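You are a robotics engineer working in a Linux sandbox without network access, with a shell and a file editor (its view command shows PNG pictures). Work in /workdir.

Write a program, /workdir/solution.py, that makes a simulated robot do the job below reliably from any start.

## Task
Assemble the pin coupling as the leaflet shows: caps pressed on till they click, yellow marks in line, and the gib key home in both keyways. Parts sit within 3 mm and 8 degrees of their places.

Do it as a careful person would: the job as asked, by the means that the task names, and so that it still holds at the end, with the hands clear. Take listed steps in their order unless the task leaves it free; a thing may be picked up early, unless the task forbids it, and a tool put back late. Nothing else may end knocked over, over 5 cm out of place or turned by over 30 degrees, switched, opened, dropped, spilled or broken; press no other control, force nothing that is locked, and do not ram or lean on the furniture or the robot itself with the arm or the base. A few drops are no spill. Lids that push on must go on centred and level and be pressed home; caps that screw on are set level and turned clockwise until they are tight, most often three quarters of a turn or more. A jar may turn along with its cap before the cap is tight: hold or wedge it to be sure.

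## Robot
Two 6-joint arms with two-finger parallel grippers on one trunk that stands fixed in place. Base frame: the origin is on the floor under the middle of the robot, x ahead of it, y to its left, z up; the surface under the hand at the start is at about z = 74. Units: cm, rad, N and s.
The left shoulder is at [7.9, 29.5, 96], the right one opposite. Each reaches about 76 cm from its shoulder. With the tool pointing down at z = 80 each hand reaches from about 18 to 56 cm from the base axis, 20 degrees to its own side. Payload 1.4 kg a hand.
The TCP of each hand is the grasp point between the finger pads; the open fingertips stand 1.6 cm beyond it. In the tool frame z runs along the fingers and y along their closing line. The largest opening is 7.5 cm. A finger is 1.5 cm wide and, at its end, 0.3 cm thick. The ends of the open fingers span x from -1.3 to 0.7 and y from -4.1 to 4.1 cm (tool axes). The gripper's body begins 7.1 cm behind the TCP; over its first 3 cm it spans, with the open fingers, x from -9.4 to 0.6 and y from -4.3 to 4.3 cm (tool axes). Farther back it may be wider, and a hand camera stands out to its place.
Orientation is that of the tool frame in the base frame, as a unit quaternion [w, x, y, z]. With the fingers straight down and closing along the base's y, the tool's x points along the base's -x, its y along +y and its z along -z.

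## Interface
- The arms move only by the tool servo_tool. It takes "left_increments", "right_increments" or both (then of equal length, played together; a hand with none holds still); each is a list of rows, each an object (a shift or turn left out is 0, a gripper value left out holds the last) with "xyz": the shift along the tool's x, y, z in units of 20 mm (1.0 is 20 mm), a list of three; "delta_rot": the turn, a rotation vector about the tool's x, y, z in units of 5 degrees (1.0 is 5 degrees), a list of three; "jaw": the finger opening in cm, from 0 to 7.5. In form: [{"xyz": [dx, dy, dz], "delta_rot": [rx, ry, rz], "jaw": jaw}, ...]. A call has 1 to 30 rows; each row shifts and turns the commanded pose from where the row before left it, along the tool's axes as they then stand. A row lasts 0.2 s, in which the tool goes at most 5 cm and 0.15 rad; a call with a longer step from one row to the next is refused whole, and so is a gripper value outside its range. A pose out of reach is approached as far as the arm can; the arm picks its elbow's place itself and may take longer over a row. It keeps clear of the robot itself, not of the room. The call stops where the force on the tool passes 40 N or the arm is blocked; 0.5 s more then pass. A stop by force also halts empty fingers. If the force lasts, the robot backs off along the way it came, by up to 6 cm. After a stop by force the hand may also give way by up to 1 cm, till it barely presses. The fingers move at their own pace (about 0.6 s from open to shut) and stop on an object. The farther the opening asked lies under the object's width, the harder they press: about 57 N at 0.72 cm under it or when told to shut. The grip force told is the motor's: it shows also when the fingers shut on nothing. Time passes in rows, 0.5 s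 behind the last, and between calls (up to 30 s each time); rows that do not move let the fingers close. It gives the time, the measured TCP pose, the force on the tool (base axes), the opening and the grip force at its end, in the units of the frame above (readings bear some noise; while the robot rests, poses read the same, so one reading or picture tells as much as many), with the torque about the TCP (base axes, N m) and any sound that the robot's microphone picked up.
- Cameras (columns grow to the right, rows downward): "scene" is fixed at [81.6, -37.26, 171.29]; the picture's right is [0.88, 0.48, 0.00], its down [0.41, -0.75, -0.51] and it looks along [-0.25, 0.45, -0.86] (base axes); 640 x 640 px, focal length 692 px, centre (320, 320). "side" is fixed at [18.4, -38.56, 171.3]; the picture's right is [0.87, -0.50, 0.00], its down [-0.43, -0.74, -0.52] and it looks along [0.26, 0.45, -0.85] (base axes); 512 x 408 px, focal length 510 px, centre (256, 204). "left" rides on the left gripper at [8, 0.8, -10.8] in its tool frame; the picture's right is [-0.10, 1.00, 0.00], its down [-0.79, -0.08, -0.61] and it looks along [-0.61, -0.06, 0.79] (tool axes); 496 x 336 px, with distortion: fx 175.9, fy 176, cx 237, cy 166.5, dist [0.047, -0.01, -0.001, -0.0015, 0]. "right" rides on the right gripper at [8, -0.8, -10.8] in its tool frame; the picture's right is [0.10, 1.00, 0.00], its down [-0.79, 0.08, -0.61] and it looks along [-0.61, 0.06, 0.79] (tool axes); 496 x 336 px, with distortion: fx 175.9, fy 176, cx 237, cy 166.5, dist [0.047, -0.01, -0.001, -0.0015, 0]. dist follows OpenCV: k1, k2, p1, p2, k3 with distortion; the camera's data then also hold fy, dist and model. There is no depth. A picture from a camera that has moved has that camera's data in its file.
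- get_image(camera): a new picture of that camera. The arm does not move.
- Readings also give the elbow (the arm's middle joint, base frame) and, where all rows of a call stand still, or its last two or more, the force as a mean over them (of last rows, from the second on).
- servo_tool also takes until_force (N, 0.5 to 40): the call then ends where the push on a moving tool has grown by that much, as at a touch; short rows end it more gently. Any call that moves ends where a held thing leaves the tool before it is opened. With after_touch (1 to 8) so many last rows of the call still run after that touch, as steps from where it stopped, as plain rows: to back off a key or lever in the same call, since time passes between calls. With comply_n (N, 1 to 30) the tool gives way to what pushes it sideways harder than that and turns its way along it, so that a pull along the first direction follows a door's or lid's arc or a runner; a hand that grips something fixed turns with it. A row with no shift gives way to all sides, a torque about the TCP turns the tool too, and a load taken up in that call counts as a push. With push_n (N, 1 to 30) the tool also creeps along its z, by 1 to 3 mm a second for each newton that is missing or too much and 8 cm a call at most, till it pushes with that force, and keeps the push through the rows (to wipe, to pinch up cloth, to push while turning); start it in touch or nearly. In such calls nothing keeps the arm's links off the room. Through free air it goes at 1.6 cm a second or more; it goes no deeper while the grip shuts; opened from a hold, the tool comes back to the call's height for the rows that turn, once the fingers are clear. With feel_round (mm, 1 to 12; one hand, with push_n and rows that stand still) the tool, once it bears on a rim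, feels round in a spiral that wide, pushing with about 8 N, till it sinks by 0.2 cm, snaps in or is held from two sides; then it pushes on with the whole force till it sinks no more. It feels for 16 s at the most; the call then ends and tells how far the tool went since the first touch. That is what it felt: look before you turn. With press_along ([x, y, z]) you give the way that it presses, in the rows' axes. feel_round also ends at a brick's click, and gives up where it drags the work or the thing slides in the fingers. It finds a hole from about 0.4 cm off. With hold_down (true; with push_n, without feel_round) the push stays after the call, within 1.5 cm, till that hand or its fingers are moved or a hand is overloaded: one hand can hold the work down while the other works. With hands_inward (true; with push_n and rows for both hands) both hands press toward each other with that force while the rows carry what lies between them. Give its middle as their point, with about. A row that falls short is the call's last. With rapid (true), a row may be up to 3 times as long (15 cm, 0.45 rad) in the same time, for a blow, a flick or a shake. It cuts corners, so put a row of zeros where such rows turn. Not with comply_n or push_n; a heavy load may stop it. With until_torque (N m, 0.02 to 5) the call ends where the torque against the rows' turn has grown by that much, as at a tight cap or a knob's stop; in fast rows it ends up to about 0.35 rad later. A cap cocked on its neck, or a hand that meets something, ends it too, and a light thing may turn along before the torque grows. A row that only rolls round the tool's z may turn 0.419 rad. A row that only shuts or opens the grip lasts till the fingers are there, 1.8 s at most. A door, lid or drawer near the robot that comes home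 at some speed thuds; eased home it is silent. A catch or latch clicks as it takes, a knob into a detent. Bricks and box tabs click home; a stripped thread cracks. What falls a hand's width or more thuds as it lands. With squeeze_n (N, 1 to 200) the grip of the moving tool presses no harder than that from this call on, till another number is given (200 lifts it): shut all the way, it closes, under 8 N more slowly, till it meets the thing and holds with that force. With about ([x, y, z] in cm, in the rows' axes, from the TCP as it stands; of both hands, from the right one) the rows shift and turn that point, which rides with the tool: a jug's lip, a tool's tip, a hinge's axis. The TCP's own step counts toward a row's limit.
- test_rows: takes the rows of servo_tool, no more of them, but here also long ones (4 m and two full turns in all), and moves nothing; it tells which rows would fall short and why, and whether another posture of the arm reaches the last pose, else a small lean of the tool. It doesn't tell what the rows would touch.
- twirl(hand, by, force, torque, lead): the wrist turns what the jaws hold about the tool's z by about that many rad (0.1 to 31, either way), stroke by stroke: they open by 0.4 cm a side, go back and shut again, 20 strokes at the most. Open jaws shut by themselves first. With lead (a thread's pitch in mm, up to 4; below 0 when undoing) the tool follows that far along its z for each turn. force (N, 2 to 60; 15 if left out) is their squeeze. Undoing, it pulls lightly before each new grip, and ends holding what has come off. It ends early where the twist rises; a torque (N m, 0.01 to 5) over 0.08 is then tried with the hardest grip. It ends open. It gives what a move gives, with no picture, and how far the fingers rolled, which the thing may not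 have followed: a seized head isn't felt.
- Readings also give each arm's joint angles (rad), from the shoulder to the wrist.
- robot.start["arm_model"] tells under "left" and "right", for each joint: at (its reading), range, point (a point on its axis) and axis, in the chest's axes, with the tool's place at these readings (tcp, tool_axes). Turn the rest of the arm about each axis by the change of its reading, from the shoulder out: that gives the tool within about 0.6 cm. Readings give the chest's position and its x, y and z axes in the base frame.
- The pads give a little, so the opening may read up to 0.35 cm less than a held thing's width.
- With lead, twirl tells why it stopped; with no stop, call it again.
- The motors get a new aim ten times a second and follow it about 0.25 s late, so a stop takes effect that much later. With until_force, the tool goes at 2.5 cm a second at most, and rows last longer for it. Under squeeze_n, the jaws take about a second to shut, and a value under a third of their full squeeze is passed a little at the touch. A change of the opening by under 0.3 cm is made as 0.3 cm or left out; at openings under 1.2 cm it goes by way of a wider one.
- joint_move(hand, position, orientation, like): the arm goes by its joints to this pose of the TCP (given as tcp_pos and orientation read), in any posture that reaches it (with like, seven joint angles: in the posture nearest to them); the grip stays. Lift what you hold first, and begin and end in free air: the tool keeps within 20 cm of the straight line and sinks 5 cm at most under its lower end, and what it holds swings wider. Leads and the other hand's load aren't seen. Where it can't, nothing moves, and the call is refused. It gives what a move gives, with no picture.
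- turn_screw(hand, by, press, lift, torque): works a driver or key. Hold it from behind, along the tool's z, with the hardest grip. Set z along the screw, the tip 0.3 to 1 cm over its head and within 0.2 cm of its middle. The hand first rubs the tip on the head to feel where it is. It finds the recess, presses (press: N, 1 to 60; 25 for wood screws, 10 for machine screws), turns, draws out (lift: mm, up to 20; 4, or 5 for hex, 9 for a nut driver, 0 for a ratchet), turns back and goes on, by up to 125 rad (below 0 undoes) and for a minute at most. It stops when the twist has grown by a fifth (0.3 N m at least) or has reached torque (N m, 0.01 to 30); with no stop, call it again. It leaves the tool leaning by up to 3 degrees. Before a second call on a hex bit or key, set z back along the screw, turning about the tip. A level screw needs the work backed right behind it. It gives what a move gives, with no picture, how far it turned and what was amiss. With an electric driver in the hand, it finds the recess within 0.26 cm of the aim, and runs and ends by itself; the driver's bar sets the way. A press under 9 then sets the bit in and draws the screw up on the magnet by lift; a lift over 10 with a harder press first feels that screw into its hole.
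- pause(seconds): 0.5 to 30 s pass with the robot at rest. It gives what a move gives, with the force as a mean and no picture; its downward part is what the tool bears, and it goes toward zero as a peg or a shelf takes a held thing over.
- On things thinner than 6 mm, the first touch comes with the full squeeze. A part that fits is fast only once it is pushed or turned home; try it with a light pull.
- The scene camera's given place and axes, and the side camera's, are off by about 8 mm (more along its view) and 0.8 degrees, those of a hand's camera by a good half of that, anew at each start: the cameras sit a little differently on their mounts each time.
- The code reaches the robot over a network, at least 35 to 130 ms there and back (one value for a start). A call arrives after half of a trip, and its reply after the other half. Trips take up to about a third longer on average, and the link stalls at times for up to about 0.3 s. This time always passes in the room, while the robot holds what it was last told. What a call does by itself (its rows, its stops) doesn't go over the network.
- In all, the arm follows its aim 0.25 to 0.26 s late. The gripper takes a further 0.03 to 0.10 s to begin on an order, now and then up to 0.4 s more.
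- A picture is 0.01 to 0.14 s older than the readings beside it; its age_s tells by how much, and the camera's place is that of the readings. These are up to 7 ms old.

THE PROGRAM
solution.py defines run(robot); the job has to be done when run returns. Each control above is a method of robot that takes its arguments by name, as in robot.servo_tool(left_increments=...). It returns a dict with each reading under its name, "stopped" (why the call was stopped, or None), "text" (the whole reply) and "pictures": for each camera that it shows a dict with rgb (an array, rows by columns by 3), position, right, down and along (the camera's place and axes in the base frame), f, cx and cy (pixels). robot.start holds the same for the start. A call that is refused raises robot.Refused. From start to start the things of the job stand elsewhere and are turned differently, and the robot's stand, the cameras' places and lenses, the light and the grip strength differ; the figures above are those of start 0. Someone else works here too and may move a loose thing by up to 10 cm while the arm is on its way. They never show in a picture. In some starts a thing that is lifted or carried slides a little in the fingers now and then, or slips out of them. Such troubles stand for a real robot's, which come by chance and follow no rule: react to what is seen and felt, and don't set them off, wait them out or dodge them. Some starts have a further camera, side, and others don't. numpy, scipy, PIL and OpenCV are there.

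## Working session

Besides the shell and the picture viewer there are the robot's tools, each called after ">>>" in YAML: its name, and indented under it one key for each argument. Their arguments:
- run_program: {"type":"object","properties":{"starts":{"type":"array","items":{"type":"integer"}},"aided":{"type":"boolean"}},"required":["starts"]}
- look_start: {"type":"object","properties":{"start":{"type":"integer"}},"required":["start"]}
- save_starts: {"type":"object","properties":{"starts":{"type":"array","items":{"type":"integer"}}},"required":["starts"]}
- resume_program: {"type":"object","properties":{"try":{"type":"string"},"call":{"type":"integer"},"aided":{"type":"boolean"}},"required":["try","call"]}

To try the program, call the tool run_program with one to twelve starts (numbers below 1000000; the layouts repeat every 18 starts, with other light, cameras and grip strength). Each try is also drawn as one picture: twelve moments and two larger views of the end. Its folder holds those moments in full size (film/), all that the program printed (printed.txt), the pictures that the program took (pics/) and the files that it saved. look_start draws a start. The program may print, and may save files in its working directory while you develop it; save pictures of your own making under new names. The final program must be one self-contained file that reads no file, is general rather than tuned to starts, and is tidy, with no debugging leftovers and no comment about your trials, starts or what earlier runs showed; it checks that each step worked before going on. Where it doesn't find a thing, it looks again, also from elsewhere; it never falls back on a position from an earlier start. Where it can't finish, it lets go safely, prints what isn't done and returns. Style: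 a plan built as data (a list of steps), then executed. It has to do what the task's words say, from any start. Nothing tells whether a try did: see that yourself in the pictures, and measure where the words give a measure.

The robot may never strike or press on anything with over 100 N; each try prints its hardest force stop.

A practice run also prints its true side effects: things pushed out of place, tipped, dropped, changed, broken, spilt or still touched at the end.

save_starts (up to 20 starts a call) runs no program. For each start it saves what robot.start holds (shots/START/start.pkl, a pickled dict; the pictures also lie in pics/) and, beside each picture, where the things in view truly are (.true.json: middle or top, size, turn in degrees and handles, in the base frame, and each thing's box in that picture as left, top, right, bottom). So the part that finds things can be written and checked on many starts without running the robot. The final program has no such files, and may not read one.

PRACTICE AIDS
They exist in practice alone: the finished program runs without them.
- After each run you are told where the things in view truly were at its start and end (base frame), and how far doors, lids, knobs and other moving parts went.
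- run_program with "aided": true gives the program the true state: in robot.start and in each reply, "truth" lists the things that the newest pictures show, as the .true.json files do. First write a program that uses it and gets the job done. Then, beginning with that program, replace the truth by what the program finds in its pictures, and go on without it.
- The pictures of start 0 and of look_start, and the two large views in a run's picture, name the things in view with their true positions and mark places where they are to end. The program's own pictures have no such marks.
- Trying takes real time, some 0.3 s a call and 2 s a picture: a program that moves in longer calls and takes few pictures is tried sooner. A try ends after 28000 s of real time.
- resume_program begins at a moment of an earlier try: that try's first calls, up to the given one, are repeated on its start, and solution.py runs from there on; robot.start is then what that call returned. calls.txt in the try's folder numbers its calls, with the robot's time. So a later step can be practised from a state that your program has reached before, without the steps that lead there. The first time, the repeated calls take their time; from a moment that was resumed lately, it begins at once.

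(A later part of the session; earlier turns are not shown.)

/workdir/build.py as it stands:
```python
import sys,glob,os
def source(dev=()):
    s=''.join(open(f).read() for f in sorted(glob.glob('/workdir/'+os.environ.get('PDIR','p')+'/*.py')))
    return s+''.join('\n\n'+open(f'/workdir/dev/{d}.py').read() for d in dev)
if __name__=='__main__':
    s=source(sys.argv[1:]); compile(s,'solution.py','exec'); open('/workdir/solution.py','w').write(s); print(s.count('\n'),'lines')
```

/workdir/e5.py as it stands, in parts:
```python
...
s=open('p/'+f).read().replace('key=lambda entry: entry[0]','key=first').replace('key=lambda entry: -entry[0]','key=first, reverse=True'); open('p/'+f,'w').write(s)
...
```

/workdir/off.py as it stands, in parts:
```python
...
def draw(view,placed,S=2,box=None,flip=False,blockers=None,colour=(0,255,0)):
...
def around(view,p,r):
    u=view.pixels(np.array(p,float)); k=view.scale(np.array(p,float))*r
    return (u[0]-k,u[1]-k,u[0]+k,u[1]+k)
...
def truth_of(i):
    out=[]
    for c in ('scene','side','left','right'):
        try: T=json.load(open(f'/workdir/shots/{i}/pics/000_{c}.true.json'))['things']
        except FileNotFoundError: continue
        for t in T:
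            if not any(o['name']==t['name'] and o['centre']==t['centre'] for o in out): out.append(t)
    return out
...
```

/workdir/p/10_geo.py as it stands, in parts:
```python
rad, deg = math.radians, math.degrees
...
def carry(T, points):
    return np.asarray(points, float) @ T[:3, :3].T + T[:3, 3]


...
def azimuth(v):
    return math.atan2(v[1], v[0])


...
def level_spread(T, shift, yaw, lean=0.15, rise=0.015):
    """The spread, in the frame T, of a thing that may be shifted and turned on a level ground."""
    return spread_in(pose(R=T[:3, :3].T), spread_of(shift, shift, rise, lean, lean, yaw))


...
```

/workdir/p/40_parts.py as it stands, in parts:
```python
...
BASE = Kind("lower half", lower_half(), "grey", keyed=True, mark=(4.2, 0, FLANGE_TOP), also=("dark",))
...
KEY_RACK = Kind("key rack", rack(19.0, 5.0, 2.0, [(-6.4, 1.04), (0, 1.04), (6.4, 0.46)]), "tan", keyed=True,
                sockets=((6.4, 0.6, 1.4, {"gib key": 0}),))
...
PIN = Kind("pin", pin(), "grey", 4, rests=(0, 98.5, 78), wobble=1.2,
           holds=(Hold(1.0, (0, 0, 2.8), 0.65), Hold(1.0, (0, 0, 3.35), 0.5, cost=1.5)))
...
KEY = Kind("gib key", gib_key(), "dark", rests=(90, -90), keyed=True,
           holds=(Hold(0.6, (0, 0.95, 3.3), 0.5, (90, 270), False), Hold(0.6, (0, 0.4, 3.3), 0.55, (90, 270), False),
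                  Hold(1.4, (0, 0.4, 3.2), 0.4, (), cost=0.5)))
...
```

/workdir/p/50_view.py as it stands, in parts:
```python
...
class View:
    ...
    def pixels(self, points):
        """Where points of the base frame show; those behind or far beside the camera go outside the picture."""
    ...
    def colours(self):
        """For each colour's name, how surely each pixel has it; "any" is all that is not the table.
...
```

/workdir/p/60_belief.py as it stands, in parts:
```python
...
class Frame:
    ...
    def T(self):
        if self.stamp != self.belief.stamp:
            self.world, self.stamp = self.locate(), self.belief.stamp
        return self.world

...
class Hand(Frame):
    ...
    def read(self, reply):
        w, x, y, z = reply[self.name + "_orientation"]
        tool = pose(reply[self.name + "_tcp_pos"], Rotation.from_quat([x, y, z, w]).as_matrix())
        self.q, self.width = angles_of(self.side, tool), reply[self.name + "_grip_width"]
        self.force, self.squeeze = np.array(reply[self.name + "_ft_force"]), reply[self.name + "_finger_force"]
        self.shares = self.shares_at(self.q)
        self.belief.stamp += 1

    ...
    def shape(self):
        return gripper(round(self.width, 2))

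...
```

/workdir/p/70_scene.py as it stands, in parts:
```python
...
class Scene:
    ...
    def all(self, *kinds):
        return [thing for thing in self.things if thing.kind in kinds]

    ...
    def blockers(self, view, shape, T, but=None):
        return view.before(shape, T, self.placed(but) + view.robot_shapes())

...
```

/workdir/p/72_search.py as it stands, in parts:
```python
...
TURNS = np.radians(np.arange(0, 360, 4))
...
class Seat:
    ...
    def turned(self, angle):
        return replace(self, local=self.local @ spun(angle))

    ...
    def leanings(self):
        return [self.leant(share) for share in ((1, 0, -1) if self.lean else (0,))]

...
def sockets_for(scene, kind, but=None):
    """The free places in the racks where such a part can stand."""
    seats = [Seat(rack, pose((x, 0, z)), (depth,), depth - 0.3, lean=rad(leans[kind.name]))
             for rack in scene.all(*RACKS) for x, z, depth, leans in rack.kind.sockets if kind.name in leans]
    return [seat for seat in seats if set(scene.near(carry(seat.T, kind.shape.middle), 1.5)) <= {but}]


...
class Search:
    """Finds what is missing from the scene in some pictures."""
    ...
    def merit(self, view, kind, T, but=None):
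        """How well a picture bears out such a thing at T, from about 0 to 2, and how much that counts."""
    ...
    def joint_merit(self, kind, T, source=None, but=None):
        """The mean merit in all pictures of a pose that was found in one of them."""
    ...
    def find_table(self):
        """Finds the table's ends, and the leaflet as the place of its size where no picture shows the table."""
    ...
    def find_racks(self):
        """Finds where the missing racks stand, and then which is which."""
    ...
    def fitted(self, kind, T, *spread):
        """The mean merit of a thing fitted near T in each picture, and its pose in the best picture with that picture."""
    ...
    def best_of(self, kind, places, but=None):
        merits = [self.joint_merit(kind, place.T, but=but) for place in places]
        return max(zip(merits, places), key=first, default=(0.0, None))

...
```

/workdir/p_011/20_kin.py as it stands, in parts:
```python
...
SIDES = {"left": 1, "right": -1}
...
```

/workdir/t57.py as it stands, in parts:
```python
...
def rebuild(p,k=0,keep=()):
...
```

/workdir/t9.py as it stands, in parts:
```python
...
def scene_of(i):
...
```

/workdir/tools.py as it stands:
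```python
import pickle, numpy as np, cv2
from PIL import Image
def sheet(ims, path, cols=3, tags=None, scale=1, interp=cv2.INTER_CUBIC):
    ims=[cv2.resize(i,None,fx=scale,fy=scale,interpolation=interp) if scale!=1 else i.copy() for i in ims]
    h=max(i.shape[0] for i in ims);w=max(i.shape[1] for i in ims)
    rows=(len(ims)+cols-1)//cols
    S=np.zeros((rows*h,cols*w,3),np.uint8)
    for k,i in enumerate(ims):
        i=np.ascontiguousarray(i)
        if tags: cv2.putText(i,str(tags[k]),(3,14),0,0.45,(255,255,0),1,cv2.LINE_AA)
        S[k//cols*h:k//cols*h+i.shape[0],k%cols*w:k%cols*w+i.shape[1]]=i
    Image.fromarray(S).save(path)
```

```bash
cd /workdir && cat p/88_work.py p/90_plan.py dev/log.py dev/snap.py dev/goon.py dev/rec.py
```

```text
# ---------------------------------------------------------------- taking parts and putting them in

LINED_UP = 0.1        # how far beside its seat a part may stand before it is pushed in
HOME = 0.25           # and how far from its place when it is in
PRESS_FORCE = 12.0
TRIES = 16


def centred(hold, grip):
    """A part's pose in the tool frame once the pads have squared and centred it."""
    R = turn(np.cross(grip[:3, 2], unit(grip[:3, 2] * (1, 0, 1)))) @ grip[:3, :3]
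    if hold in KEY.holds:
        face = R[:, abs(R[1]).argmax()]
        R = turn(np.cross(face, np.sign(face[1]) * Y)) @ R
    return pose(carry(grip, hold.pinch) * (1, 0, 1) - R @ hold.pinch, R)


def offset(thing, seat):
    """Where a part's foot stands in a seat's frame."""
    return carry(inv(seat.T), thing.T[:3, 3])


def turn_in(thing, seat):
    return azimuth((inv(seat.T) @ thing.T)[:3, 0])


def has_caught(thing, seat):
    return is_upright(thing.T) and -0.8 < offset(thing, seat)[2] < seat.bite and norm(offset(thing, seat)[:2]) < 0.9


def is_aligned(thing, seat):
    return not thing.kind.keyed or abs(turn_in(thing, seat)) < rad(6)


class Worker:
    def __init__(self, robot):
        self.scene = Scene(robot)
        self.motion = Motion(robot, self.scene)
        self.lookout = Lookout(self.scene, self.motion)
        self.attempt = None     # the hand at work and the pose that it is to go to

    # ---- taking

    def reach_for(self, thing, stance):
        """Brings the open fingers round a part, looking at it on the way."""
        hand, motion = stance.hand, self.motion

        def tool(height=0.0):
            return steadied(hand, shifted(stance.tool(thing.T), height * Z), Z)

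        self.attempt = hand, tool()
        motion.travel(hand, hover_of(hand, tool(), stance.lift), tool(), max(stance.opening, stance.grip.hold.width + 2))
        self.lookout.confirm(hand, thing, 0.6)
        motion.line(hand, hover_of(hand, tool(), stance.lift - 0.6), jaw=stance.opening)
        self.lookout.confirm(hand, thing)
        motion.lower(hand, tool(0.3), TOUCH_FORCE + 6, step=0.5)
        for share in (1.0, 0.8, 0.7, 0.7):
            self.scene.look(hand.name, thing)
            miss = (tool() - hand.T)[:3, 3]
            if norm(miss[:2]) < 0.2 and abs(miss[2]) < 0.12:
                break
            motion.line(hand, shifted(tool(), (share - 1) * miss), until_force=TOUCH_FORCE + 6)
        if not thing.depth and 0 < fingertips(tool()) - carry(thing.T, thing.kind.shape.corners)[:, 2].min() < 0.2:
            motion.lower(hand, tool(-0.8), TOUCH_FORCE - 2, step=0.15)
        return norm((hand.T - tool())[:3, 3]) < 0.6

    def grasp(self, thing, stance):
        hand, hold, kind = stance.hand, stance.grip.hold, thing.kind
        if self.reach_for(thing, stance):
            hand.idle = hand.force
            self.motion.jaw(hand, 0, squeeze_n=kind.squeeze)
        if not hand.grips(hold):
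            self.motion.jaw(hand, stance.opening)
            self.motion.rise(hand, 1.0, stance.lift)
            self.scene.lose(thing)
            raise Trouble(f"the fingers missed the {kind.name}")
        thing.rebase(stance.variant)
        spin = 0.5 + deg(math.sqrt(thing.doubt(hand)[5, 5])) * (kind is not KEY)
        thing.reset(centred(hold, inv(hand.T) @ thing.T), spread_of(0.02, 0.02, 0.02, 0.3, 0.3, spin), hand)
        hand.held, hand.hold, thing.state = thing, hold, "held"
        hand.allow_slip(0.08, 1.5, 0.05 + 0.05 * hold.width)

    # ---- putting in

    def observe(self, hand, seat, thing):
        """Looks at a part and its seat with the hand's own camera and, at a seat with a rim, with the other's."""
        if hand.held:
            hand.allow_slip(0.015, 0.3)
        stack = [seat.parent] + self.scene.on(seat.parent) * (seat.parent.kind is PIN) if seat.parent else []
        return [self.scene.look(watcher.name, *stack, thing) for watcher in [hand] + [self.motion.other(hand)] * bool(seat.rims)]

    def line_up(self, hand, seat, tool, rim):
        """Comes down to just over a rim, looking after each step."""
        for height in [1.0] * bool(norm(offset(hand.held, seat)[:2]) > 0.4) + [0.55, 0.5, 0.45]:
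            self.motion.line(hand, tool(rim + height), until_force=TOUCH_FORCE + 6)
            self.observe(hand, seat, hand.held)
            if height < 1 and norm(offset(hand.held, seat)[:2]) < LINED_UP:
                break

    def push(self, hand, seat, force, **options):
        self.motion.press(hand, force, seat.T[:3, 2], **options)
        hand.allow_slip(0.05, 1)
        self.observe(hand, seat, hand.held)

    def insert(self, hand, seat, tool, feel):
        """Lowers the held part into a seat, feeling round on a rim if asked to. Returns whether it has caught."""
        thing, last_rim = hand.held, min(seat.rims, default=0.0)
        for rim in seat.rims:
            self.line_up(hand, seat, tool, rim)
        hand.idle = hand.force
        if seat.parent in self.scene.all(BASE, PIN, UPPER):
            self.scene.begun = [(thing.kind, seat)]
        for force in (TOUCH_FORCE, TOUCH_FORCE + 5):
            self.motion.lower(hand, tool(-1.0), force, up=seat.over(1)[:3, 3] - seat.T[:3, 3])
            hand.allow_slip(0.05, 1)
            self.observe(hand, seat, thing)
            height = (thing.T - seat.T)[2, 3]
            if height < max(seat.bite, HOME) or abs(height - last_rim) < 0.15:
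                break
        if seat.rims and not has_caught(thing, seat) and (feel or height < last_rim - 0.15):
            self.push(hand, seat, PRESS_FORCE, feel_round=3)
        return has_caught(thing, seat) or not seat.rims

    def press_home(self, hand, seat):
        clicks, force = self.motion.clicks, max(seat.force, PRESS_FORCE)
        for more in (0, 5) if seat.force or (seat.rims and offset(hand.held, seat)[2] > HOME / 2) else ():
            self.push(hand, seat, force + more)
            if self.motion.clicks > clicks if seat.clicks else offset(hand.held, seat)[2] < HOME / 2:
                break

    def stance_at(self, hand, seat):
        """How a hand can have its part in a seat or, failing that, deep enough to let go of it."""
        grip, most = Grip(hand.hold, hand.held.local), seat.bite - 0.1 if seat.rims else 1.0
        for care, short in [(care, 0.0) for care in CARES] + [(CARES[-1], most / 2), (CARES[-1], most)]:
            stance = Planner(self.scene, hand.held, care).put(hand, grip, seat, short)
            if stance:
                return stance
        raise Trouble(f"no room to put the {hand.held.kind.name} in as it is held")

    def put(self, hand, seat):
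        """Takes the held part to a seat and leaves it there."""
        thing, motion, pushes = hand.held, self.motion, 0

        def tool(height):
            return steadied(hand, seat.over(height) @ stance.variant @ inv(thing.local), thing.local[:3, 3])

        for _ in range(5):
            stance = self.stance_at(hand, seat)
            self.attempt = hand, tool(0)
            motion.travel(hand, hover_of(hand, tool(0), stance.lift), tool(0))
            if seat.rims:
                self.lookout.watch(hand, tool(min(seat.rims)), tool(0))
            self.observe(hand, seat, thing)
            if norm(twist_of(inv(stance.grip.local) @ thing.local) * (1, 1, 1, 3, 3, 0)) > 0.5:
                continue
            if self.insert(hand, seat, tool, feel=pushes > 0):
                self.press_home(hand, seat)
                return self.let_go(hand, seat, stance)
            height, pushes = offset(thing, seat)[2], pushes + 1
            motion.rise(hand, seat.depth + 0.4 - height, max(stance.lift - height, 1.0))
            hand.allow_slip(0.05, 1, 0.1)
            if pushes == 2:
                self.scene.shunned.append(self.attempt)
            elif pushes > 2:
                break
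        raise Trouble(f"the {thing.kind.name} doesn't go in")

    def let_go(self, hand, seat, stance):
        """Opens the fingers, lifts them clear and looks whether the part has stayed."""
        thing, place = hand.held, seat.turned(turn_in(hand.held, seat))
        if seat.lean:
            self.motion.line(hand, place.leant(0.85).over(0.15) @ inv(thing.local), partly=True, until_force=TOUCH_FORCE + 6)
        hand.held, thing.state = None, "loose"
        self.settle(thing, place.leant())
        if seat.parent in self.scene.all(*RACKS):
            seat.parent.loosen(level_spread(seat.parent.T, 0.1, 0.5, 0, 0))
        if seat.parent in self.scene.all(PIN):
            seat.parent.loosen(spread_of(0.01, 0.01, 0, PIN.wobble, PIN.wobble, 0))
        self.motion.jaw(hand, stance.opening)
        self.motion.rise(hand, 1.0, stance.lift)
        if not self.has_stayed(hand, thing, place):
            self.scene.lose(thing)
            raise Trouble(f"the {thing.kind.name} hasn't stayed in its place")
        if thing.kind is SHAFT and is_upright(thing.T):
            self.lookout.find_keyway(thing)

    def settle(self, thing, place):
        """Takes a part to be at rest in a place."""
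        room = deg(place.lean) / 6
        spread = level_spread(place.T, 0.03 * (1 + room) if place.rims else 0.3, 2 + room, thing.kind.wobble + room, 0.12)
        thing.reset(place.local, spread, place.parent)
        thing.depth = place.depth

    def has_stayed(self, hand, thing, place):
        """Whether a part shows in its place from two sides."""
        own, *others = views = self.observe(hand, place, thing)
        merit = self.judge(views, thing, place)
        if merit > CLEAR_MERIT and all(Search(self.scene, [view]).worth(thing)[0] > GOOD_MERIT for view in others):
            return True
        for viewer in islice(self.lookout.circle(thing.middle, azimuth(thing.middle - own.eye)), 2):
            merit = self.judge([self.scene.look(viewer.name, thing)], thing, place)
            if merit > CLEAR_MERIT:
                break
        return merit > DOUBTFUL_MERIT

    def judge(self, views, thing, place):
        """How well some pictures bear out a part in its place, or else leaning, higher up or turned; it is taken to be there."""
        search = Search(self.scene, views)
        merit = search.worth(thing)[0]
        others = place.leanings() + place.heights() * (merit < SURE_MERIT)
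        others += [place.turned(quarter * math.pi / 2) for quarter in (1, 2, 3) if thing.kind.mark]
        rival, other = search.best_of(thing.kind, others, thing)
        if rival > max(merit + 0.15, CLEAR_MERIT):
            self.settle(thing, other)
            return rival
        return merit

    def set_down(self, hand):
        """Stands or lays the held part where there is room for it."""
        planner, grip = Planner(self.scene, hand.held), Grip(hand.hold, hand.held.local)
        on_table = [place for place in planner.stands(anyhow=True) if not place.rims]
        for places, short in ((planner.stands(), 0.0), (planner.beds(), 0.0), (on_table + planner.beds(), 1.0)):
            for place in places:
                stance = planner.put(hand, grip, place, short)
                if stance and self.scene.failures(hand, stance.tool(place.T)) < 0.5:
                    return self.put(hand, place)
        raise GiveUp(f"no place for the {hand.held.kind.name}")

    # ---- whole steps

    def choose(self, kind, seat):
        """The loose part of a kind that is easiest to bring to a seat, and its route."""
        parts = [thing for thing in self.scene.all(kind) if thing.state == "loose"]
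        parts.sort(key=lambda thing: (self.scene.doubts(thing), not is_upright(thing.T), norm(thing.middle - seat.T[:3, 3])))
        for care, thing in product(CARES, parts):
            if not thing.turn_known and is_upright(thing.T):
                self.lookout.find_keyway(thing)
            route = Planner(self.scene, thing, care).route(seat)
            if route.pick:
                return thing, route
        return None, None

    def bring(self, thing, route):
        stance = route.pick
        self.grasp(thing, stance)
        self.motion.rise(stance.hand, thing.depth + 0.4, thing.depth + 2, thing.T[:3, 2] if thing.depth else Z)
        self.scene.look(stance.hand.name, thing)
        self.put(stance.hand, route.seat)

    def press_again(self, thing, seat):
        """Grips a part that has caught in its seat anew and presses it on."""
        planner = Planner(self.scene, thing, 0.5)
        stance = next((pick for pick in planner.picks(thing.T, thing.depth) if planner.put(pick.hand, pick.grip, seat)), None)
        if not stance:
            raise Trouble(f"no room to press the {thing.kind.name} on")
        self.grasp(thing, stance)
        self.press_home(stance.hand, replace(seat, force=max(seat.force, PRESS_FORCE)))
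        self.let_go(stance.hand, seat, replace(stance, lift=max(stance.lift, seat.depth + 1.2)))

    def free_hands(self):
        for hand in self.scene.hands.values():
            if hand.held:
                self.set_down(hand)

    def fit_part(self, kind, seat):
        """Brings a part of a kind home in a seat and returns it."""
        clicks, presses, swings = self.motion.clicks, 0, [0.0, 0.5, -0.5]
        self.scene.shunned, self.scene.begun = [], []
        for _ in range(TRIES):
            try:
                self.attempt = None
                self.free_hands()
                self.lookout.seek_lost()
                thing = next((thing for thing in self.scene.all(kind) if has_caught(thing, seat)), None)
                if thing and not thing.turn_known:
                    self.lookout.find_keyway(thing)
                if thing and is_aligned(thing, seat):
                    if norm(offset(thing, seat)) < HOME and (not seat.clicks or self.motion.clicks > clicks or presses > 1):
                        thing.state = "seated"
                        thing.attach(seat.parent)
                        return thing
                    presses += 1
                    self.press_again(thing, seat)
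                    continue
                thing, route = self.choose(kind, seat)
                if thing and (self.scene.doubts(thing) + len(swings) < 5 or not swings):
                    self.bring(thing, route)
                elif swings:
                    self.lookout.survey(swings.pop(0))
                else:
                    raise GiveUp(f"no {kind.name} can be found or reached")
            except Trouble as trouble:
                print(trouble)
                self.scene.shunned += [self.attempt] * bool(self.attempt)
        raise GiveUp(f"the {kind.name} could not be put in")

    def stand_down(self):
        """Lets go of what is held, over the table if there is no better place, and draws both hands back."""
        for action in (self.free_hands, self.free_hands, self.lay_down, self.motion.park_both):
            try:
                action()
            except (Trouble, GiveUp) as trouble:
                print(trouble)

    def lay_down(self):
        for hand in self.scene.hands.values():
            if hand.held:
                self.motion.lower(hand, shifted(hand.T, (TABLE - fingertips(hand.T)) * Z), TOUCH_FORCE, step=0.5)
                self.scene.forget(hand.held)
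                hand.held = None
                self.motion.jaw(hand, hand.width + 1.5)
                self.motion.rise(hand, 4.0, 6.0)


# ---------------------------------------------------------------- the plan

@dataclass
class Step:
    name: str
    kind: Kind
    on: str          # the step whose part carries it
    at: tuple        # its place in that part's frame
    rims: tuple      # the rest is as in Seat
    bite: float
    force: float = 0.0
    clicks: bool = False


PINS = list(enumerate(sorted(PIN_PLACES), 1))
PLAN = [
    Step("centring piece", CENTRING, "lower half", (0, 0, FLANGE_TOP - 0.6), (0.6,), 0.35),
    *[Step(f"pin {i}", PIN, "lower half", (*at, FLANGE_TOP - 1.3), (1.3,), 1.0) for i, at in PINS],
    *[Step(f"washer {i}", WASHER, f"pin {i}", (0, 0, 1.8), (2.7,), 1.7) for i, _ in PINS],
    *[Step(f"buffer {i}", BUFFER, f"pin {i}", (0, 0, 2.2), (2.3,), 1.9, 20) for i, _ in PINS],
    *[Step(f"cap {i}", CAP, f"pin {i}", (0, 0, 3.9), (0.6,), 0.45, 25, clicks=True) for i, _ in PINS],
    Step("upper half", UPPER, "lower half", (0, 0, FLANGE_TOP + 1.0), (2.75, 1.5), 1.2),
    Step("shaft", SHAFT, "upper half", (0, 0, 0.6), (2.8,), 2.4),
    Step("gib key", KEY, "upper half", (0, 1.02, HUB_TOP - 2.5), (5.9, 2.5), 2.1, 20),
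]


def find_base(worker):
    worker.lookout.first_look()
    for swing in (0.0, 0.5, -0.5):
        worker.lookout.survey(swing)
        if worker.scene.all(BASE):
            return worker.scene.all(BASE)[0]
    raise GiveUp("the lower half can't be found")


def carry_out(worker, step, done):
    seat = Seat(done[step.on], pose(step.at), step.rims, step.bite, step.force, step.clicks)
    done[step.name] = worker.fit_part(step.kind, seat)


def run(robot):
    worker, done = Worker(robot), {}
    try:
        done["lower half"] = find_base(worker)
        for step in PLAN:
            carry_out(worker, step, done)
    except GiveUp as reason:
        print(reason)
    finally:
        worker.stand_down()
        left = [step.name for step in PLAN if step.name not in done]
        print("Not done: " + ", ".join(left) if left else "The coupling is assembled.")
LOG = open("log.txt", "a") if "OFFLINE" not in globals() else sys.stdout
DEV = {}
def log(*a):
    r = DEV["robot"]
    print(f"[{r.n} {r.clock:.0f}s]", *a, file=LOG, flush=True)
def _wrap(cls, name, before=None, after=None):
    f = getattr(cls, name)
    def g(self, *a, **k):
        if before: before(self, *a, **k)
        r = f(self, *a, **k)
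        if after: after(self, r, *a, **k)
        return r
    setattr(cls, name, g)
def _sig(t, o): return np.sqrt(np.diag(t.doubt(o)))[:3] * 10
def _st(T): return f"tilt {deg(tilt_of(T)):.0f} head {deg(wrap(azimuth(T[:3, 1]) - math.pi / 2)):.0f}"
_wrap(Worker, "grasp", before=lambda s, t, st: log("PICK", t.kind.name, t.T[:3, 3], "lying" * (not is_upright(t.T)), st.hand.name, _st(st.tool(t.T)), "open", round(st.opening, 2), "cost", round(st.cost, 1)),
      after=lambda s, r, t, st: log(" picked w", st.hand.width, "F", st.hand.squeeze, "grip err mm/deg", twist_of(inv(st.grip.local) @ t.local) * ([10] * 3 + [57.3] * 3)))
_wrap(Worker, "put", before=lambda s, h, seat: log("PUT", h.held.kind.name, seat.T[:3, 3], seat.rims, seat.parent and seat.parent.kind.name))
_wrap(Worker, "judge", after=lambda s, r, se, t, p: log(" judge", round(r, 2), [round(float(Search(s.scene, [v]).worth(t)[0]), 2) for v in se], "at", offset(t, p) * 10, "lean", round(deg(angle_between(t.T[:3, 2], Z)))))
_wrap(Worker, "insert", after=lambda s, r, h, *a, **k: log(" insert ->", r, k))
_wrap(Worker, "press_again", before=lambda s, t, seat: log("AGAIN", t.kind.name, offset(t, seat) * 10))
_wrap(Lookout, "confirm", after=lambda s, v, h, t, *a: log("  confirm", t.T[:3, 3], "rate", round(v.seen[t].rate, 2), "sur", round(v.seen[t].surprise, 1), "sig", _sig(t, h)))
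_wrap(Lookout, "find_keyway", after=lambda s, r, t: log(" KEYWAY", round(deg(azimuth(t.T[:3, 1])), 1), "base", round(deg(azimuth(s.scene.all(BASE)[0].T[:3, 1])), 1)))
def _obs(s, views, h, seat, t):
    o = inv(seat.T) @ t.T
    log("  obs off", seat.T[:3, :3] @ o[:3, 3] * 10, "lean", round(deg(angle_between(o[:3, 2], Z)), 1), ("yaw %.1f" % deg(azimuth(o[:3, 0]))) * t.kind.keyed, "sig", _sig(t, seat.parent),
        " | ".join(" ".join(f"{x.kind.name[:3]}:{f.rate:.2f}/{f.surprise:.0f}" for x, f in v.seen.items() if x in (t, seat.parent) or x.kind is BASE) for v in views))
_wrap(Worker, "observe", after=_obs)
def _call(s, _, h, rows, **k):
    r = DEV["robot"].last
    extra = [l for l in r["text"].split("\n") if not l.split(":")[0].strip() in r and l.strip() and "joints allow" not in l]
    new = {k: v for k, v in r.items() if k not in DEV["robot"].start and k != "stopped" and "allow" not in k}
    if r["stopped"] or extra or new or "push_n" in k: log("   STOP", k, str(r["stopped"])[:260].replace("the force on the tool changed by as much as was asked; the commanded pose now lies on the row's line, as far along as the tool got", "force"), "F", h.force - h.idle, [e[:200] for e in extra[:4] if e != r["stopped"]], new)
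_wrap(Motion, "call", after=_call)
_wrap(Lookout, "watch", after=lambda s, r, h, T, *a: log("  watch from", s.motion.other(h).camera.T[:3, 3] - T[:3, 3], h.name, _st(T)))
def _things(s, r, *a, **k): log("SEARCHED", [(t.kind.name[:6], t.T[:2, 3].round().astype(int).tolist(), round(float(t.merit), 1)) for t in s.scene.things if t.state != "seated"])
_wrap(Lookout, "search", after=_things)
_wrap(Scene, "forget", before=lambda s, t: log("   forget", t.kind.name, t.T[:3, 3]))
_wrap(Scene, "mind_slide", after=lambda s, r, v, h: r and log("   SLIP", h.held.kind.name, "own" * (v.frame is h.camera)))
_init = Trouble.__init__
Trouble.__init__ = lambda s, *a: (_init(s, *a), log("   TROUBLE", *a))[0]
if "STEPS" in globals(): PLAN = PLAN[:STEPS]
_SHARED = {f"{k.name}{i}": x for k in FIXTURES + PARTS + (LEAFLET,) for i, x in enumerate((k, *k.holds))}
_SHARED.update({c.__name__: c for c in (Worker, Scene, Motion, Lookout, Belief, Frame, Thing, Hand)})
def save_state(worker, done, path):
    p = pickle.Pickler(open(path, "wb")); ids = {id(v): k for k, v in _SHARED.items()}; ids[id(DEV["robot"])] = "robot"
    p.persistent_id = lambda o: ids.get(id(o)); p.dump((worker, done))
def load_state(f):
    p = pickle.Unpickler(f); p.persistent_load = lambda k: DEV["robot"] if k == "robot" else _SHARED[k]
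    return p.load()
_carry = carry_out
def carry_out(worker, step, done):
    if step.name in done: return
    log("STEP", step.name)
    if "OFFLINE" not in globals(): save_state(worker, done, f"state_{DEV['robot'].n}_{step.name.replace(' ', '')}.pkl")
    _carry(worker, step, done)
_run = run
def run(robot):
    DEV["robot"] = robot = Recorder(robot) if "OFFLINE" not in globals() else robot
    try:
        if "STATE" in globals():
            import base64, io, zlib
            worker, done = load_state(io.BytesIO(zlib.decompress(base64.b64decode(STATE))))
            try:
                for step in PLAN: carry_out(worker, step, done)
            finally: worker.stand_down()
        else: _run(robot)
    except Exception as e:
        if type(e).__name__ == "End": raise
        log(traceback.format_exc()); print("EXC", repr(e))
if "OFFLINE" not in globals():
    _look, _snaps = Scene.look, open("meta.pkl", "wb")
    def _hook(S, camera, *wanted, **k):
        before = {id(t): t.T.copy() for t in S.things}
        v = _look(S, camera, *wanted, **k)
        pickle.dump(dict(n=DEV["robot"].n, camera=camera, T=v.frame.T.copy(), colour=v.table_colour,
            things=[dict(kind=t.kind.name, T=t.T.copy(), before=before.get(id(t)), state=t.state, wanted=t in wanted, id=id(t), merit=t.merit, doubt=t.doubt(v.frame) if t in wanted or not t.kind.holds else None,
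                         fit=(v.seen[t].seen, v.seen[t].rate, v.seen[t].surprise) if t in v.seen else None) for t in S.things],
            hands={n: dict(T=h.T.copy(), q=h.q.copy(), true_q=h.true_q.copy(), width=h.width, play=h.play.copy(), errors=h.errors.copy(), held=h.held and id(h.held), force=h.force) for n, h in S.hands.items()}), _snaps)
        _snaps.flush()
        return v
    Scene.look = _hook
_carry2, _failed = carry_out, []
def carry_out(worker, step, done):
    if step.on not in done or step.kind in _failed: return
    try: _carry2(worker, step, done)
    except Exception as e:
        if type(e).__name__ == "End": raise
        log("FAILED", step.name, traceback.format_exc() if not isinstance(e, GiveUp) else e); _failed.append(step.kind)
        worker.stand_down()
import pickle, time, traceback, sys
np.set_printoptions(precision=2, suppress=True, linewidth=200)
class Recorder:
    def __init__(s, robot):
        s.robot, s.Refused, s.start, s.f = robot, robot.Refused, robot.start, open("rec.pkl", "wb")
        s.n, s.clock = 0, 0
        s.put("start", {}, robot.start)
    def put(s, name, kw, r):
        r = dict(r)
        s.clock = r.get("clock", s.clock)
        if r.get("pictures"):
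            r["pictures"] = {c: {**p, "rgb": cv2.imencode(".png", p["rgb"], [cv2.IMWRITE_PNG_COMPRESSION, 1])[1]} for c, p in r["pictures"].items()}
        pickle.dump((name, kw, r), s.f); s.f.flush()
    def __getattr__(s, name):
        def call(**kw):
            s.n += 1
            try:
                r = getattr(s.robot, name)(**kw)
            except s.Refused as e:
                s.put(name, kw, {"refused": str(e)}); raise
            s.put(name, kw, r); s.last = r
            return r
        return call
```

```bash
cd /workdir && cat t9.py | head -40; (timeout 560 python3 t10.py 0 5 7 > /tmp/d1.txt 2>&1 &) ; timeout 560 python3 t10.py 1 12 15 2>&1 | tail -20; cat /tmp/d1.txt | tail -20
```

```text
exec(open('/workdir/off.py').read())
def scene_of(i):
    "scene from the start pictures, with the truth's things"
    r=R(); r.start=pickle.load(open(f'/workdir/shots/{i}/start.pkl','rb')); S=Scene(r)
    try: ths=pickle.load(open(f'/workdir/v/layout{i}.pkl','rb'))
    except FileNotFoundError:
        views=[S.picture(c,r.start['pictures'][c]) for c in ('scene','side','left','right') if c in r.start['pictures']]
        Search(S,views).find_all()
        tr=truth_of(i)
        pairs=[(min(S.all(NAMES.get(t['name'],CAP)),key=lambda x:norm(x.middle-t['centre'])).middle,t['centre']) for t in tr if S.all(NAMES.get(t['name'],CAP))]
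        pairs=np.array([p for p in pairs if norm(p[0]-p[1])<3]); a,b=pairs[:,0,:2],pairs[:,1,:2]; ca,cb=a.mean(0),b.mean(0)
        an=math.atan2(((a-ca)[:,0]*(b-cb)[:,1]-(a-ca)[:,1]*(b-cb)[:,0]).sum(),((a-ca)*(b-cb)).sum())
        M=pose(np.r_[cb,0])@pose(R=turn(an*Z))@pose(-np.r_[ca,0])
        ths=[(t.kind.name,M@t.T,t.depth) for t in S.things]
        for t in tr:
            k=NAMES.get(t['name'],CAP)
            if t['tilt']<10:
                ths=[x for x in ths if not(x[0]==k.name and (k.count==1 or norm(carry(x[1],k.shape.middle)-t['centre'])<1.5))]
                Rr=turn(rad(t['yaw']-90)*Z); c=np.array(t['centre'])-Rr@k.shape.middle
                if k is KEY: c[2]=74.6
                if abs(c[2]-74)<.2: c[2]=74
                ths.append((k.name,pose(c,Rr),{KEY:1.4,WASHER:.5}.get(k,0)))
        pickle.dump(ths,open(f'/workdir/v/layout{i}.pkl','wb')); S=Scene(r)
    K={k.name:k for k in FIXTURES+PARTS+(LEAFLET,)}
    for n,T,d in ths: t=S.add(K[n],T,spread_of(.1,.1,.1,1,1,1)); t.depth=d; t.merit=2; t.turn_known=True
    for t in [t for t in S.things if t.kind.holds and (t.T[0,3]>77.5 or any(o.kind is t.kind and norm(o.middle-t.middle)<2 for o in S.things[S.things.index(t)+1:]))]: S.forget(t)
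    y=S.all(BASE)[0].T[1,3]; S.ends=(y-60,y+60); S.bare=np.array([(x,v,TABLE) for x in range(27,90) for v in range(-60,60)],float)
    return S
SEATS=[(CENTRING,[(0,0,4.6)],.6),(PIN,[(*p,3.9) for p in PIN_PLACES],1.3),(WASHER,[(*p,5.7) for p in PIN_PLACES],2.7),(BUFFER,[(*p,6.1) for p in PIN_PLACES],2.3),
 (CAP,[(*p,7.8) for p in PIN_PLACES],.6),(UPPER,[(0,0,6.2)],2.75),(SHAFT,[(0,0,6.8)],2.8),(KEY,[(0,1.02,7.1)],5.9)]
if __name__=='__main__':
  for i in map(int,sys.argv[1:]):
    S=scene_of(i); base=S.all(BASE)[0]; out=[]; t0=time.time()
    for k,places,depth in SEATS:
        o=[]
        for p in places:
            seat=Seat(base,pose(p),(depth,)); c=[t for t in S.all(k) if t.state=='loose']
            if not c: t=S.add(k,seat.T,spread_of(.1,.1,.1,1,1,1)); t.state='seated'; o.append('-'); continue
            t=c[0]; s=''; t1=time.time()
            for leg in range(4):
1 cpu 21 sim 439 calls 267 pics 296 apart 5.6 ['pin 4: no pin can be found or reached']
12 cpu 19 sim 444 calls 275 pics 308 apart 5.6 []
15 cpu 16 sim 469 calls 281 pics 306 apart 5.5 []
0 cpu 16 sim 470 calls 279 pics 305 apart 5.5 []
5 cpu 19 sim 452 calls 257 pics 283 apart 5.4 []
7 cpu 16 sim 446 calls 267 pics 290 apart 5.5 []
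```

```bash
cd /workdir && cat t57.py; cat off.py
```

```text
"t57.py RUN[:k] ... : redo the k-th search of a run from its pictures (beliefs of the cameras as in the run), from scratch"
exec(open('/workdir/off.py').read())
import re
def searches(p): return [int(m[1]) for m in re.finditer(r"\[(\d+) \d+s\] SEARCHED",open(p+'/log.txt').read())]
def rebuild(p,k=0,keep=()):
    ss=snaps(p); n=searches(p)[k]; r=R(); r.start=unpack(load(p)[0][2]); S=Scene(r)
    ss=[s for s in ss if s['n']<=n]; use=[]
    for s in ss[::-1]:
        if s['camera'] in SIDES and (len([u for u in use if u['camera'] in SIDES])>=(10 if k==0 else 2)): break
        use.append(s)
    last=use[0]; views=[]
    b0=[t for t in last['things'] if t['kind']=='lower half']
    for t in last['things']:
        if t['kind'] in('lower half','upper half') or (k and not any(x in t['kind'] for x in keep)):
            x=S.add(KINDS[t['kind']],t['T'],level_spread(t['T'],.1,.5)); x.merit=t.get('merit',1.7); x.state=t['state']
    for s in sorted(use,key=lambda s:(s['camera'] in SIDES,s['n'])):
        T=s['T']; b=[t for t in s['things'] if t['kind']=='lower half']
        if b and b0: T=b0[0]['T']@inv(b[0]['T'])@T
        v=view_of(s); v.frame=Frame(S.belief,T,spread_of(.2,.2,.2,.4,.4,.4))
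        sh=[(gripper(round(h['width'],2)),h['T']) for h in s['hands'].values()]+[(arm_shape(SIDES[n],h['true_q']),pose()) for n,h in s['hands'].items() if n!=s['camera']]
        v.robot=[(a,inv(s['T'])@T) for a,T in sh]; v.snap=s
        for t in S.things:
            if t.kind in FIXTURES+(UPPER,): S.sight(v,t)
        views.append(v)
    truth=[]
    for s in use:
        for t in s['truth'] or []:
            if (t['name'] in NAMES or 'cap' in t['name']) and not any(o['name']==t['name'] and norm(np.subtract(o['centre'],t['centre']))<.5 for o in truth): truth.append(t)
    return S,views,truth
if __name__=='__main__':
  for a in sys.argv[1:]:
    run,k,*keep=(a+':0' if ':' not in a else a).split(':'); S,views,truth=rebuild('runs/'+run,int(k),keep); t0=time.time()
    Search(S,views).find_all()
    print(a,len(views),round(time.time()-t0),'s',report(S,truth),flush=True)
import sys,pickle,json,time
sys.path.insert(0,'/workdir')
from build import source
from tools import sheet
exec(compile(source(),'solution.py','exec'))
open('/workdir/v/solution.py','w').write(source())
np.set_printoptions(precision=2,suppress=True,linewidth=200)
def draw(view,placed,S=2,box=None,flip=False,blockers=None,colour=(0,255,0)):
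    im=(255*(view.rgb/255.)**0.7).astype(np.uint8)
    x0,y0,x1,y1=box or (0,0,*view.size)
    x0,y0=max(int(x0),0),max(int(y0),0)
    im=np.ascontiguousarray(im[y0:int(y1),x0:int(x1)])
    if S>20: S=S/max(im.shape[:2])
    im=cv2.resize(im,None,fx=S,fy=S,interpolation=cv2.INTER_CUBIC)
    for sh,T in placed:
        if not(sh.rims or sh.lines): continue
        l=view.outline(sh,T,view.before(sh,T,[x for x in (blockers or placed) if x[0] is not sh or not np.allclose(x[1],T)]),max(1.0,5/S))
        for u in l.uv: cv2.circle(im,tuple((((u-[x0,y0]+0.5)*S-0.5)*16).astype(int).tolist()),10,colour,-1,cv2.LINE_AA,4)
    return im[::-1,::-1] if flip else im
def around(view,p,r):
    u=view.pixels(np.array(p,float)); k=view.scale(np.array(p,float))*r
    return (u[0]-k,u[1]-k,u[0]+k,u[1]+k)
class R: pass
NAMES={'drive pin':PIN,'brass pin washer':WASHER,'rubber buffer':BUFFER,'keywayed shaft':SHAFT,'gib key':KEY,'centring piece':CENTRING,'upper coupling half':UPPER}
def truth_of(i):
    out=[]
    for c in ('scene','side','left','right'):
        try: T=json.load(open(f'/workdir/shots/{i}/pics/000_{c}.true.json'))['things']
        except FileNotFoundError: continue
        for t in T:
            if not any(o['name']==t['name'] and o['centre']==t['centre'] for o in out): out.append(t)
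    return out
def report(S,truth):
    txt=[];worst=0
    pairs=[(min(S.all(NAMES.get(t['name'],CAP)),key=lambda x:norm(x.middle-t['centre'])).middle,t['centre']) for t in truth if S.all(NAMES.get(t['name'],CAP))]
    pairs=np.array([p for p in pairs if norm(p[0]-p[1])<3]); M=np.eye(4)
    if len(pairs)>2:
        for _ in range(3):
            a,b=pairs[:,0,:2],pairs[:,1,:2]; w=1/(0.1+norm(carry(M,pairs[:,0])[:,:2]-b,axis=1)**2); ca,cb=w@a/w.sum(),w@b/w.sum()
            an=math.atan2(w@((a-ca)[:,0]*(b-cb)[:,1]-(a-ca)[:,1]*(b-cb)[:,0]),w@((a-ca)*(b-cb)).sum(1))
            M=pose(np.r_[cb,0])@pose(R=turn(an*Z))@pose(-np.r_[ca,0])
    truth=[{**t,'centre':carry(inv(M),t['centre']).round(2),'yaw':t['yaw']-deg(azimuth(M[:3,0]))} for t in truth]
    for t in truth:
        k=NAMES.get(t['name'],CAP); c=[x for x in S.all(k)]
        if not c: txt.append(f"no {k.name}"); continue
        x=min(c,key=lambda x:norm(x.middle-t['centre'])); d=norm(x.middle-t['centre']); tilt=deg(angle_between(x.T[:3,2],Z))
        if d>1.2: txt.append(f"miss {k.name} {t['centre']} tilt {t['tilt']}"); continue
        worst=max(worst,d)
        if abs(tilt-t['tilt'])>8 and not(k.two_way and abs(180-tilt-t['tilt'])<8): txt.append(f"tilt {k.name} {tilt:.0f} vs {t['tilt']}")
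        if k in(UPPER,KEY) or (k is SHAFT and x.turn_known):
            e=deg(wrap(azimuth(x.T[:3,1])-rad(t['yaw'])))
            if abs(e)>4: txt.append(f"yaw {k.name} {e:.0f}")
    lack={k.name:k.count-len(S.all(k)) for k in FIXTURES+PARTS+(LEAFLET,) if len(S.all(k))!=k.count}
    return f"worst {worst:.2f} lack {lack} {txt} low {[(t.kind.name,round(float(t.merit),2)) for t in S.things if t.merit<1.3]}"
def load(path):
    out=[]
    with open(path+'/rec.pkl','rb') as f:
        while True:
            try: name,kw,r=pickle.load(f)
            except (EOFError,pickle.UnpicklingError): return out
            out.append((name,kw,r))
def unpack(r):
    r=dict(r)
    if r.get('pictures'): r['pictures']={c:{**p,'rgb':cv2.imdecode(p['rgb'],cv2.IMREAD_COLOR)} for c,p in r['pictures'].items()}
    return r
class Fake:
    "kinematic stand-in: rows are followed exactly; pictures are the start's"
    class Refused(Exception): pass
    def __init__(s,start):
        s.start=start; s.r={k:v for k,v in start.items() if k!='pictures'}; s.T={}
        for n in SIDES:
            w,x,y,z=start[n+'_orientation']; s.T[n]=pose(start[n+'_tcp_pos'],Rotation.from_quat([x,y,z,w]).as_matrix())
    def get_image(s,camera): return {'pictures':{camera:s.start['pictures'][camera]}}
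    def servo_tool(s,**kw):
        for n in SIDES:
            for row in kw.get(n+'_increments',[]):
                d=np.r_[np.array(row.get('xyz',[0,0,0]))*2,np.radians(np.array(row.get('delta_rot',[0,0,0]))*5)]
                assert norm(d[:3])<5 and norm(d[3:])<.15,d
                s.T[n]=s.T[n]@twist(d); s.r['clock']+=.2
                if 'jaw' in row: s.r[n+'_grip_width']=row['jaw']
            x,y,z,w=Rotation.from_matrix(s.T[n][:3,:3]).as_quat(); s.r[n+'_orientation']=[w,x,y,z]; s.r[n+'_tcp_pos']=s.T[n][:3,3].tolist()
        s.r['clock']+=.5
        return dict(s.r)
KINDS={k.name:k for k in FIXTURES+PARTS+(LEAFLET,)}
def snaps(path):
    import os
    if os.path.exists(path+'/snap.pkl'): return pickle.load(open(path+'/snap.pkl','rb'))
    rec,out=load(path),[]
    with open(path+'/meta.pkl','rb') as f:
        while True:
            try: s=pickle.load(f)
            except (EOFError,pickle.UnpicklingError): return out
            r=rec[s['n']][2]; out.append({**s,'picture':r['pictures'][s['camera']],'truth':r.get('truth')})
def view_of(s):
    f=R(); f.T=s['T']; v=View({**s['picture'],'rgb':cv2.imdecode(s['picture']['rgb'],cv2.IMREAD_COLOR)},f); v.table_colour=s['colour']
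    v.placed=[(KINDS[t['kind']].shape,t['T']) for t in s['things']]
    v.hands=[(gripper(round(h['width'],2)),h['T']) for h in s['hands'].values()]
    return v
def crop(s,p=None,r=3,S=320,outline=True):
    v=view_of(s)
    if p is None: p=[carry(t['T'],KINDS[t['kind']].shape.middle) for t in s['things'] if t['wanted']][-1]
    return draw(v,v.placed+v.hands if outline else [],S,around(v,p,r),flip=s['camera'] in SIDES)
```

```bash
cd /workdir && python3 - <<'E'
exec(open('/workdir/t9.py').read().split("if __name__")[0])
S=scene_of(1)
for t in S.all(PIN): print(t.T[:3,3], t.T[:3,2])
for t in truth_of(1):
    if 'pin' in t['name']: print(t['name'],t['centre'],t['tilt'],t['yaw'])
print(S.all(BASE)[0].T[:3,3])
E
(timeout 280 python3 t57.py 011_start59 011_start60 011_start66 > /tmp/d1.txt 2>&1 &) ; timeout 280 python3 t57.py 011_start55 011_start58 011_start64; sleep 5; cat /tmp/d1.txt
```

```text
[29.3 29.2 74. ] [0. 0. 1.]
[62.2  3.  74. ] [0. 0. 1.]
[41.6  8.7 74. ] [0. 0. 1.]
drive pin [29.3, 29.2, 76.2] 0 81.0
brass pin washer [47.7, 34.2, 76.2] 0 -102.0
drive pin [62.2, 3.0, 76.2] 0 83.0
brass pin washer [46.7, 29.5, 76.2] 0 -102.0
drive pin [41.6, 8.7, 76.2] 0 162.0
brass pin washer [45.7, 24.8, 76.2] 0 -102.0
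drive pin [58.8, 1.7, 74.8] 104 -122.0
brass pin washer [44.8, 20.1, 76.2] 0 -102.0
[51.07  4.   73.97]
011_start55 12 27 s worst 1.16 lack {} ['yaw gib key 8'] low [('gib key', 1.28), ('pin', 1.23), ('pin', 1.13)]
011_start58 12 35 s worst 0.67 lack {} [] low [('gib key', 1.15), ('pin', 1.01)]
011_start64 12 16 s worst 0.56 lack {'washer': -1} ['yaw gib key -6'] low [('washer', 1.16), ('washer', 1.15), ('washer', 1.02), ('washer', 1.02)]
011_start59 12 50 s worst 0.18 lack {'pin': 1, 'gib key': 1} ['no gib key', 'miss pin [20.45 20.83 76.2 ] tilt 0'] low [('washer', 1.26), ('pin', 1.17), ('pin', 1.15)]
```

```bash
cd /workdir && sleep 45; cat /tmp/d1.txt; cat > t60.py <<'E'
"t60.py RUN kind: crops round the true place of a kind in the first search's views, with merits"
exec(open('/workdir/t57.py').read().split("if __name__")[0])
ims=[]
for run in sys.argv[2:]:
    S,views,truth=rebuild('runs/'+run,0); se=Search(S,views); se.find_table(); se.find_racks()
    rack=S.all(KEY_RACK)[0]; so=sockets_for(S,KEY); so=[s for s in so if s.parent is rack][0]
    tk=[t for t in truth if t['name']=='gib key'][0]
    print(run,'socket',so.T[:3,3],'truth',tk['centre'],tk['yaw'],tk['tilt'],'first',round(se.joint_merit(KEY,so.T),2))
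    pl=[p for a in TURNS[::4] for p in so.turned(a).leanings()]
    m,p=se.best_of(KEY,pl); print(' best',round(m,2),round(deg(azimuth(p.T[:3,1]))))
    m,T,v=se.fitted(KEY,p.T,.25,12,2,.03); print(' fitted',round(m,2),round(deg(azimuth(T[:3,1]))))
    row=[]
    for v in views:
        fit=v.fit(KEY.shape,p.T,level_spread(p.T,.25,12,2,.03),S.blockers(v,KEY.shape,p.T))
        if fit:
            me,w=se.merit(v,KEY,fit.seen); row.append((w,me,fit,v))
    for w,me,fit,v in sorted(row,key=lambda e:-e[0])[:5]:
        core=v.pixels(carry(fit.seen,KEY.shape.core)); sh={n:round(float(v.read(c,core).mean()),2) for n,c in v.colours.items()}
        print('  ',v.snap['camera'],round(w,2),round(me,2),'rate',round(fit.rate,2),sh)
        ims.append(draw(v,[(KEY.shape,fit.seen)],220,around(v,carry(p.T,KEY.shape.middle),3),flip=v.snap['camera'] in SIDES))
    ims+= [np.zeros((220,220,3),np.uint8)]*(-len(ims)%5)
sheet(ims,5,'/workdir/v/a.png')
E
grep -n "def sheet" -A10 tools.py; python3 t60.py key 011_start59 011_start60 011_start66 011_start58
```

```text
011_start59 12 50 s worst 0.18 lack {'pin': 1, 'gib key': 1} ['no gib key', 'miss pin [20.45 20.83 76.2 ] tilt 0'] low [('washer', 1.26), ('pin', 1.17), ('pin', 1.15)]
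011_start60 12 42 s worst 0.26 lack {'gib key': 1} ['no gib key'] low [('pin', 1.19)]
011_start66 12 14 s worst 0.67 lack {'gib key': 1} ['tilt centring piece 0 vs 43', 'no gib key'] low []
3:def sheet(ims, path, cols=3, tags=None, scale=1, interp=cv2.INTER_CUBIC):
4-    ims=[cv2.resize(i,None,fx=scale,fy=scale,interpolation=interp) if scale!=1 else i.copy() for i in ims]
5-    h=max(i.shape[0] for i in ims);w=max(i.shape[1] for i in ims)
6-    rows=(len(ims)+cols-1)//cols
7-    S=np.zeros((rows*h,cols*w,3),np.uint8)
8-    for k,i in enumerate(ims):
9-        i=np.ascontiguousarray(i)
10-        if tags: cv2.putText(i,str(tags[k]),(3,14),0,0.45,(255,255,0),1,cv2.LINE_AA)
11-        S[k//cols*h:k//cols*h+i.shape[0],k%cols*w:k%cols*w+i.shape[1]]=i
12-    Image.fromarray(S).save(path)
011_start59 socket [44.44 15.59 74.55] truth [45.8, 14.0, 76.5] -88.0 2 first 0.09
 best 0.4 -70
 fitted 0.56 -85
   left 1.09 0.12 rate 0.13 {'warmth': 1.31, 'any': 1.0, 'red': 0.0, 'tan': 1.0, 'dark': 0.0, 'yellow': 0.0, 'grey': 0.0}
   left 0.7 1.38 rate 0.63 {'warmth': 0.95, 'any': 1.0, 'red': 0.0, 'tan': 0.62, 'dark': 0.2, 'yellow': 0.0, 'grey': 0.37}
   side 0.54 0.16 rate 0.15 {'warmth': 1.11, 'any': 1.0, 'red': 0.0, 'tan': 0.94, 'dark': 0.0, 'yellow': 0.0, 'grey': 0.06}
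   left 0.31 1.2 rate 0.31 {'warmth': 1.03, 'any': 1.0, 'red': 0.0, 'tan': 0.68, 'dark': 0.25, 'yellow': 0.03, 'grey': 0.23}
   right 0.26 0.97 rate 0.4 {'warmth': 0.95, 'any': 0.99, 'red': 0.0, 'tan': 0.64, 'dark': 0.19, 'yellow': 0.01, 'grey': 0.31}
011_start60 socket [62.63 26.46 74.55] truth [63.0, 24.6, 76.5] -82.0 2 first 0.5
 best 0.97 -80
 fitted 0.78 -79
   left 0.81 0.3 rate 0.27 {'warmth': 1.32, 'any': 1.0, 'red': 0.0, 'tan': 1.0, 'dark': 0.0, 'yellow': 0.0, 'grey': 0.0}
   scene 0.7 0.93 rate 0.36 {'warmth': 1.04, 'any': 1.0, 'red': 0.0, 'tan': 0.81, 'dark': 0.18, 'yellow': 0.0, 'grey': 0.18}
   side 0.65 -0.11 rate -0.1 {'warmth': 1.09, 'any': 1.0, 'red': 0.0, 'tan': 0.85, 'dark': 0.02, 'yellow': 0.0, 'grey': 0.15}
   left 0.65 1.71 rate 0.71 {'warmth': 0.86, 'any': 1.0, 'red': 0.0, 'tan': 0.54, 'dark': 0.38, 'yellow': 0.0, 'grey': 0.37}
   right 0.24 1.6 rate 0.56 {'warmth': 0.79, 'any': 1.0, 'red': 0.0, 'tan': 0.36, 'dark': 0.6, 'yellow': 0.0, 'grey': 0.59}
011_start66 socket [62.63 16.94 74.53] truth [62.7, 16.3, 76.5] -90.0 2 first 0.37
 best 1.3 -88
 fitted 1.1 -85
   scene 1.11 0.55 rate 0.45 {'warmth': 0.96, 'any': 1.0, 'red': 0.0, 'tan': 0.74, 'dark': 0.07, 'yellow': 0.0, 'grey': 0.26}
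   left 0.49 1.72 rate 0.68 {'warmth': 0.74, 'any': 1.0, 'red': 0.0, 'tan': 0.35, 'dark': 0.57, 'yellow': 0.0, 'grey': 0.53}
   left 0.44 1.6 rate 0.56 {'warmth': 0.9, 'any': 1.0, 'red': 0.0, 'tan': 0.6, 'dark': 0.29, 'yellow': 0.0, 'grey': 0.36}
   left 0.36 1.57 rate 0.56 {'warmth': 0.83, 'any': 1.0, 'red': 0.0, 'tan': 0.49, 'dark': 0.44, 'yellow': 0.0, 'grey': 0.4}
   right 0.29 0.46 rate 0.4 {'warmth': 1.14, 'any': 1.0, 'red': 0.0, 'tan': 0.94, 'dark': 0.04, 'yellow': 0.02, 'grey': 0.06}
011_start58 socket [57.57 13.05 74.54] truth [57.5, 12.5, 76.5] -90.0 2 first 0.69
 best 1.29 -72
 fitted 1.15 -95
   scene 0.94 0.5 rate 0.48 {'warmth': 1.23, 'any': 1.0, 'red': 0.0, 'tan': 1.0, 'dark': 0.0, 'yellow': 0.0, 'grey': 0.0}
   left 0.58 1.64 rate 0.64 {'warmth': 0.82, 'any': 1.0, 'red': 0.0, 'tan': 0.48, 'dark': 0.52, 'yellow': 0.0, 'grey': 0.07}
   left 0.53 1.51 rate 0.62 {'warmth': 0.86, 'any': 1.0, 'red': 0.0, 'tan': 0.55, 'dark': 0.23, 'yellow': 0.01, 'grey': 0.44}
   left 0.22 1.47 rate 0.51 {'warmth': 0.87, 'any': 0.99, 'red': 0.0, 'tan': 0.52, 'dark': 0.26, 'yellow': 0.0, 'grey': 0.46}
   right 0.19 1.4 rate 0.43 {'warmth': 0.98, 'any': 0.99, 'red': 0.0, 'tan': 0.61, 'dark': 0.31, 'yellow': 0.02, 'grey': 0.31}Traceback (most recent call last):
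  File "/workdir/t60.py", line 22, in <module>
    sheet(ims,5,'/workdir/v/a.png')
    ~~~~~^^^^^^^^^^^^^^^^^^^^^^^^^^
  File "/workdir/tools.py", line 6, in sheet
    rows=(len(ims)+cols-1)//cols
          ~~~~~~~~^~~~~
TypeError: unsupported operand type(s) for +: 'int' and 'str'
```

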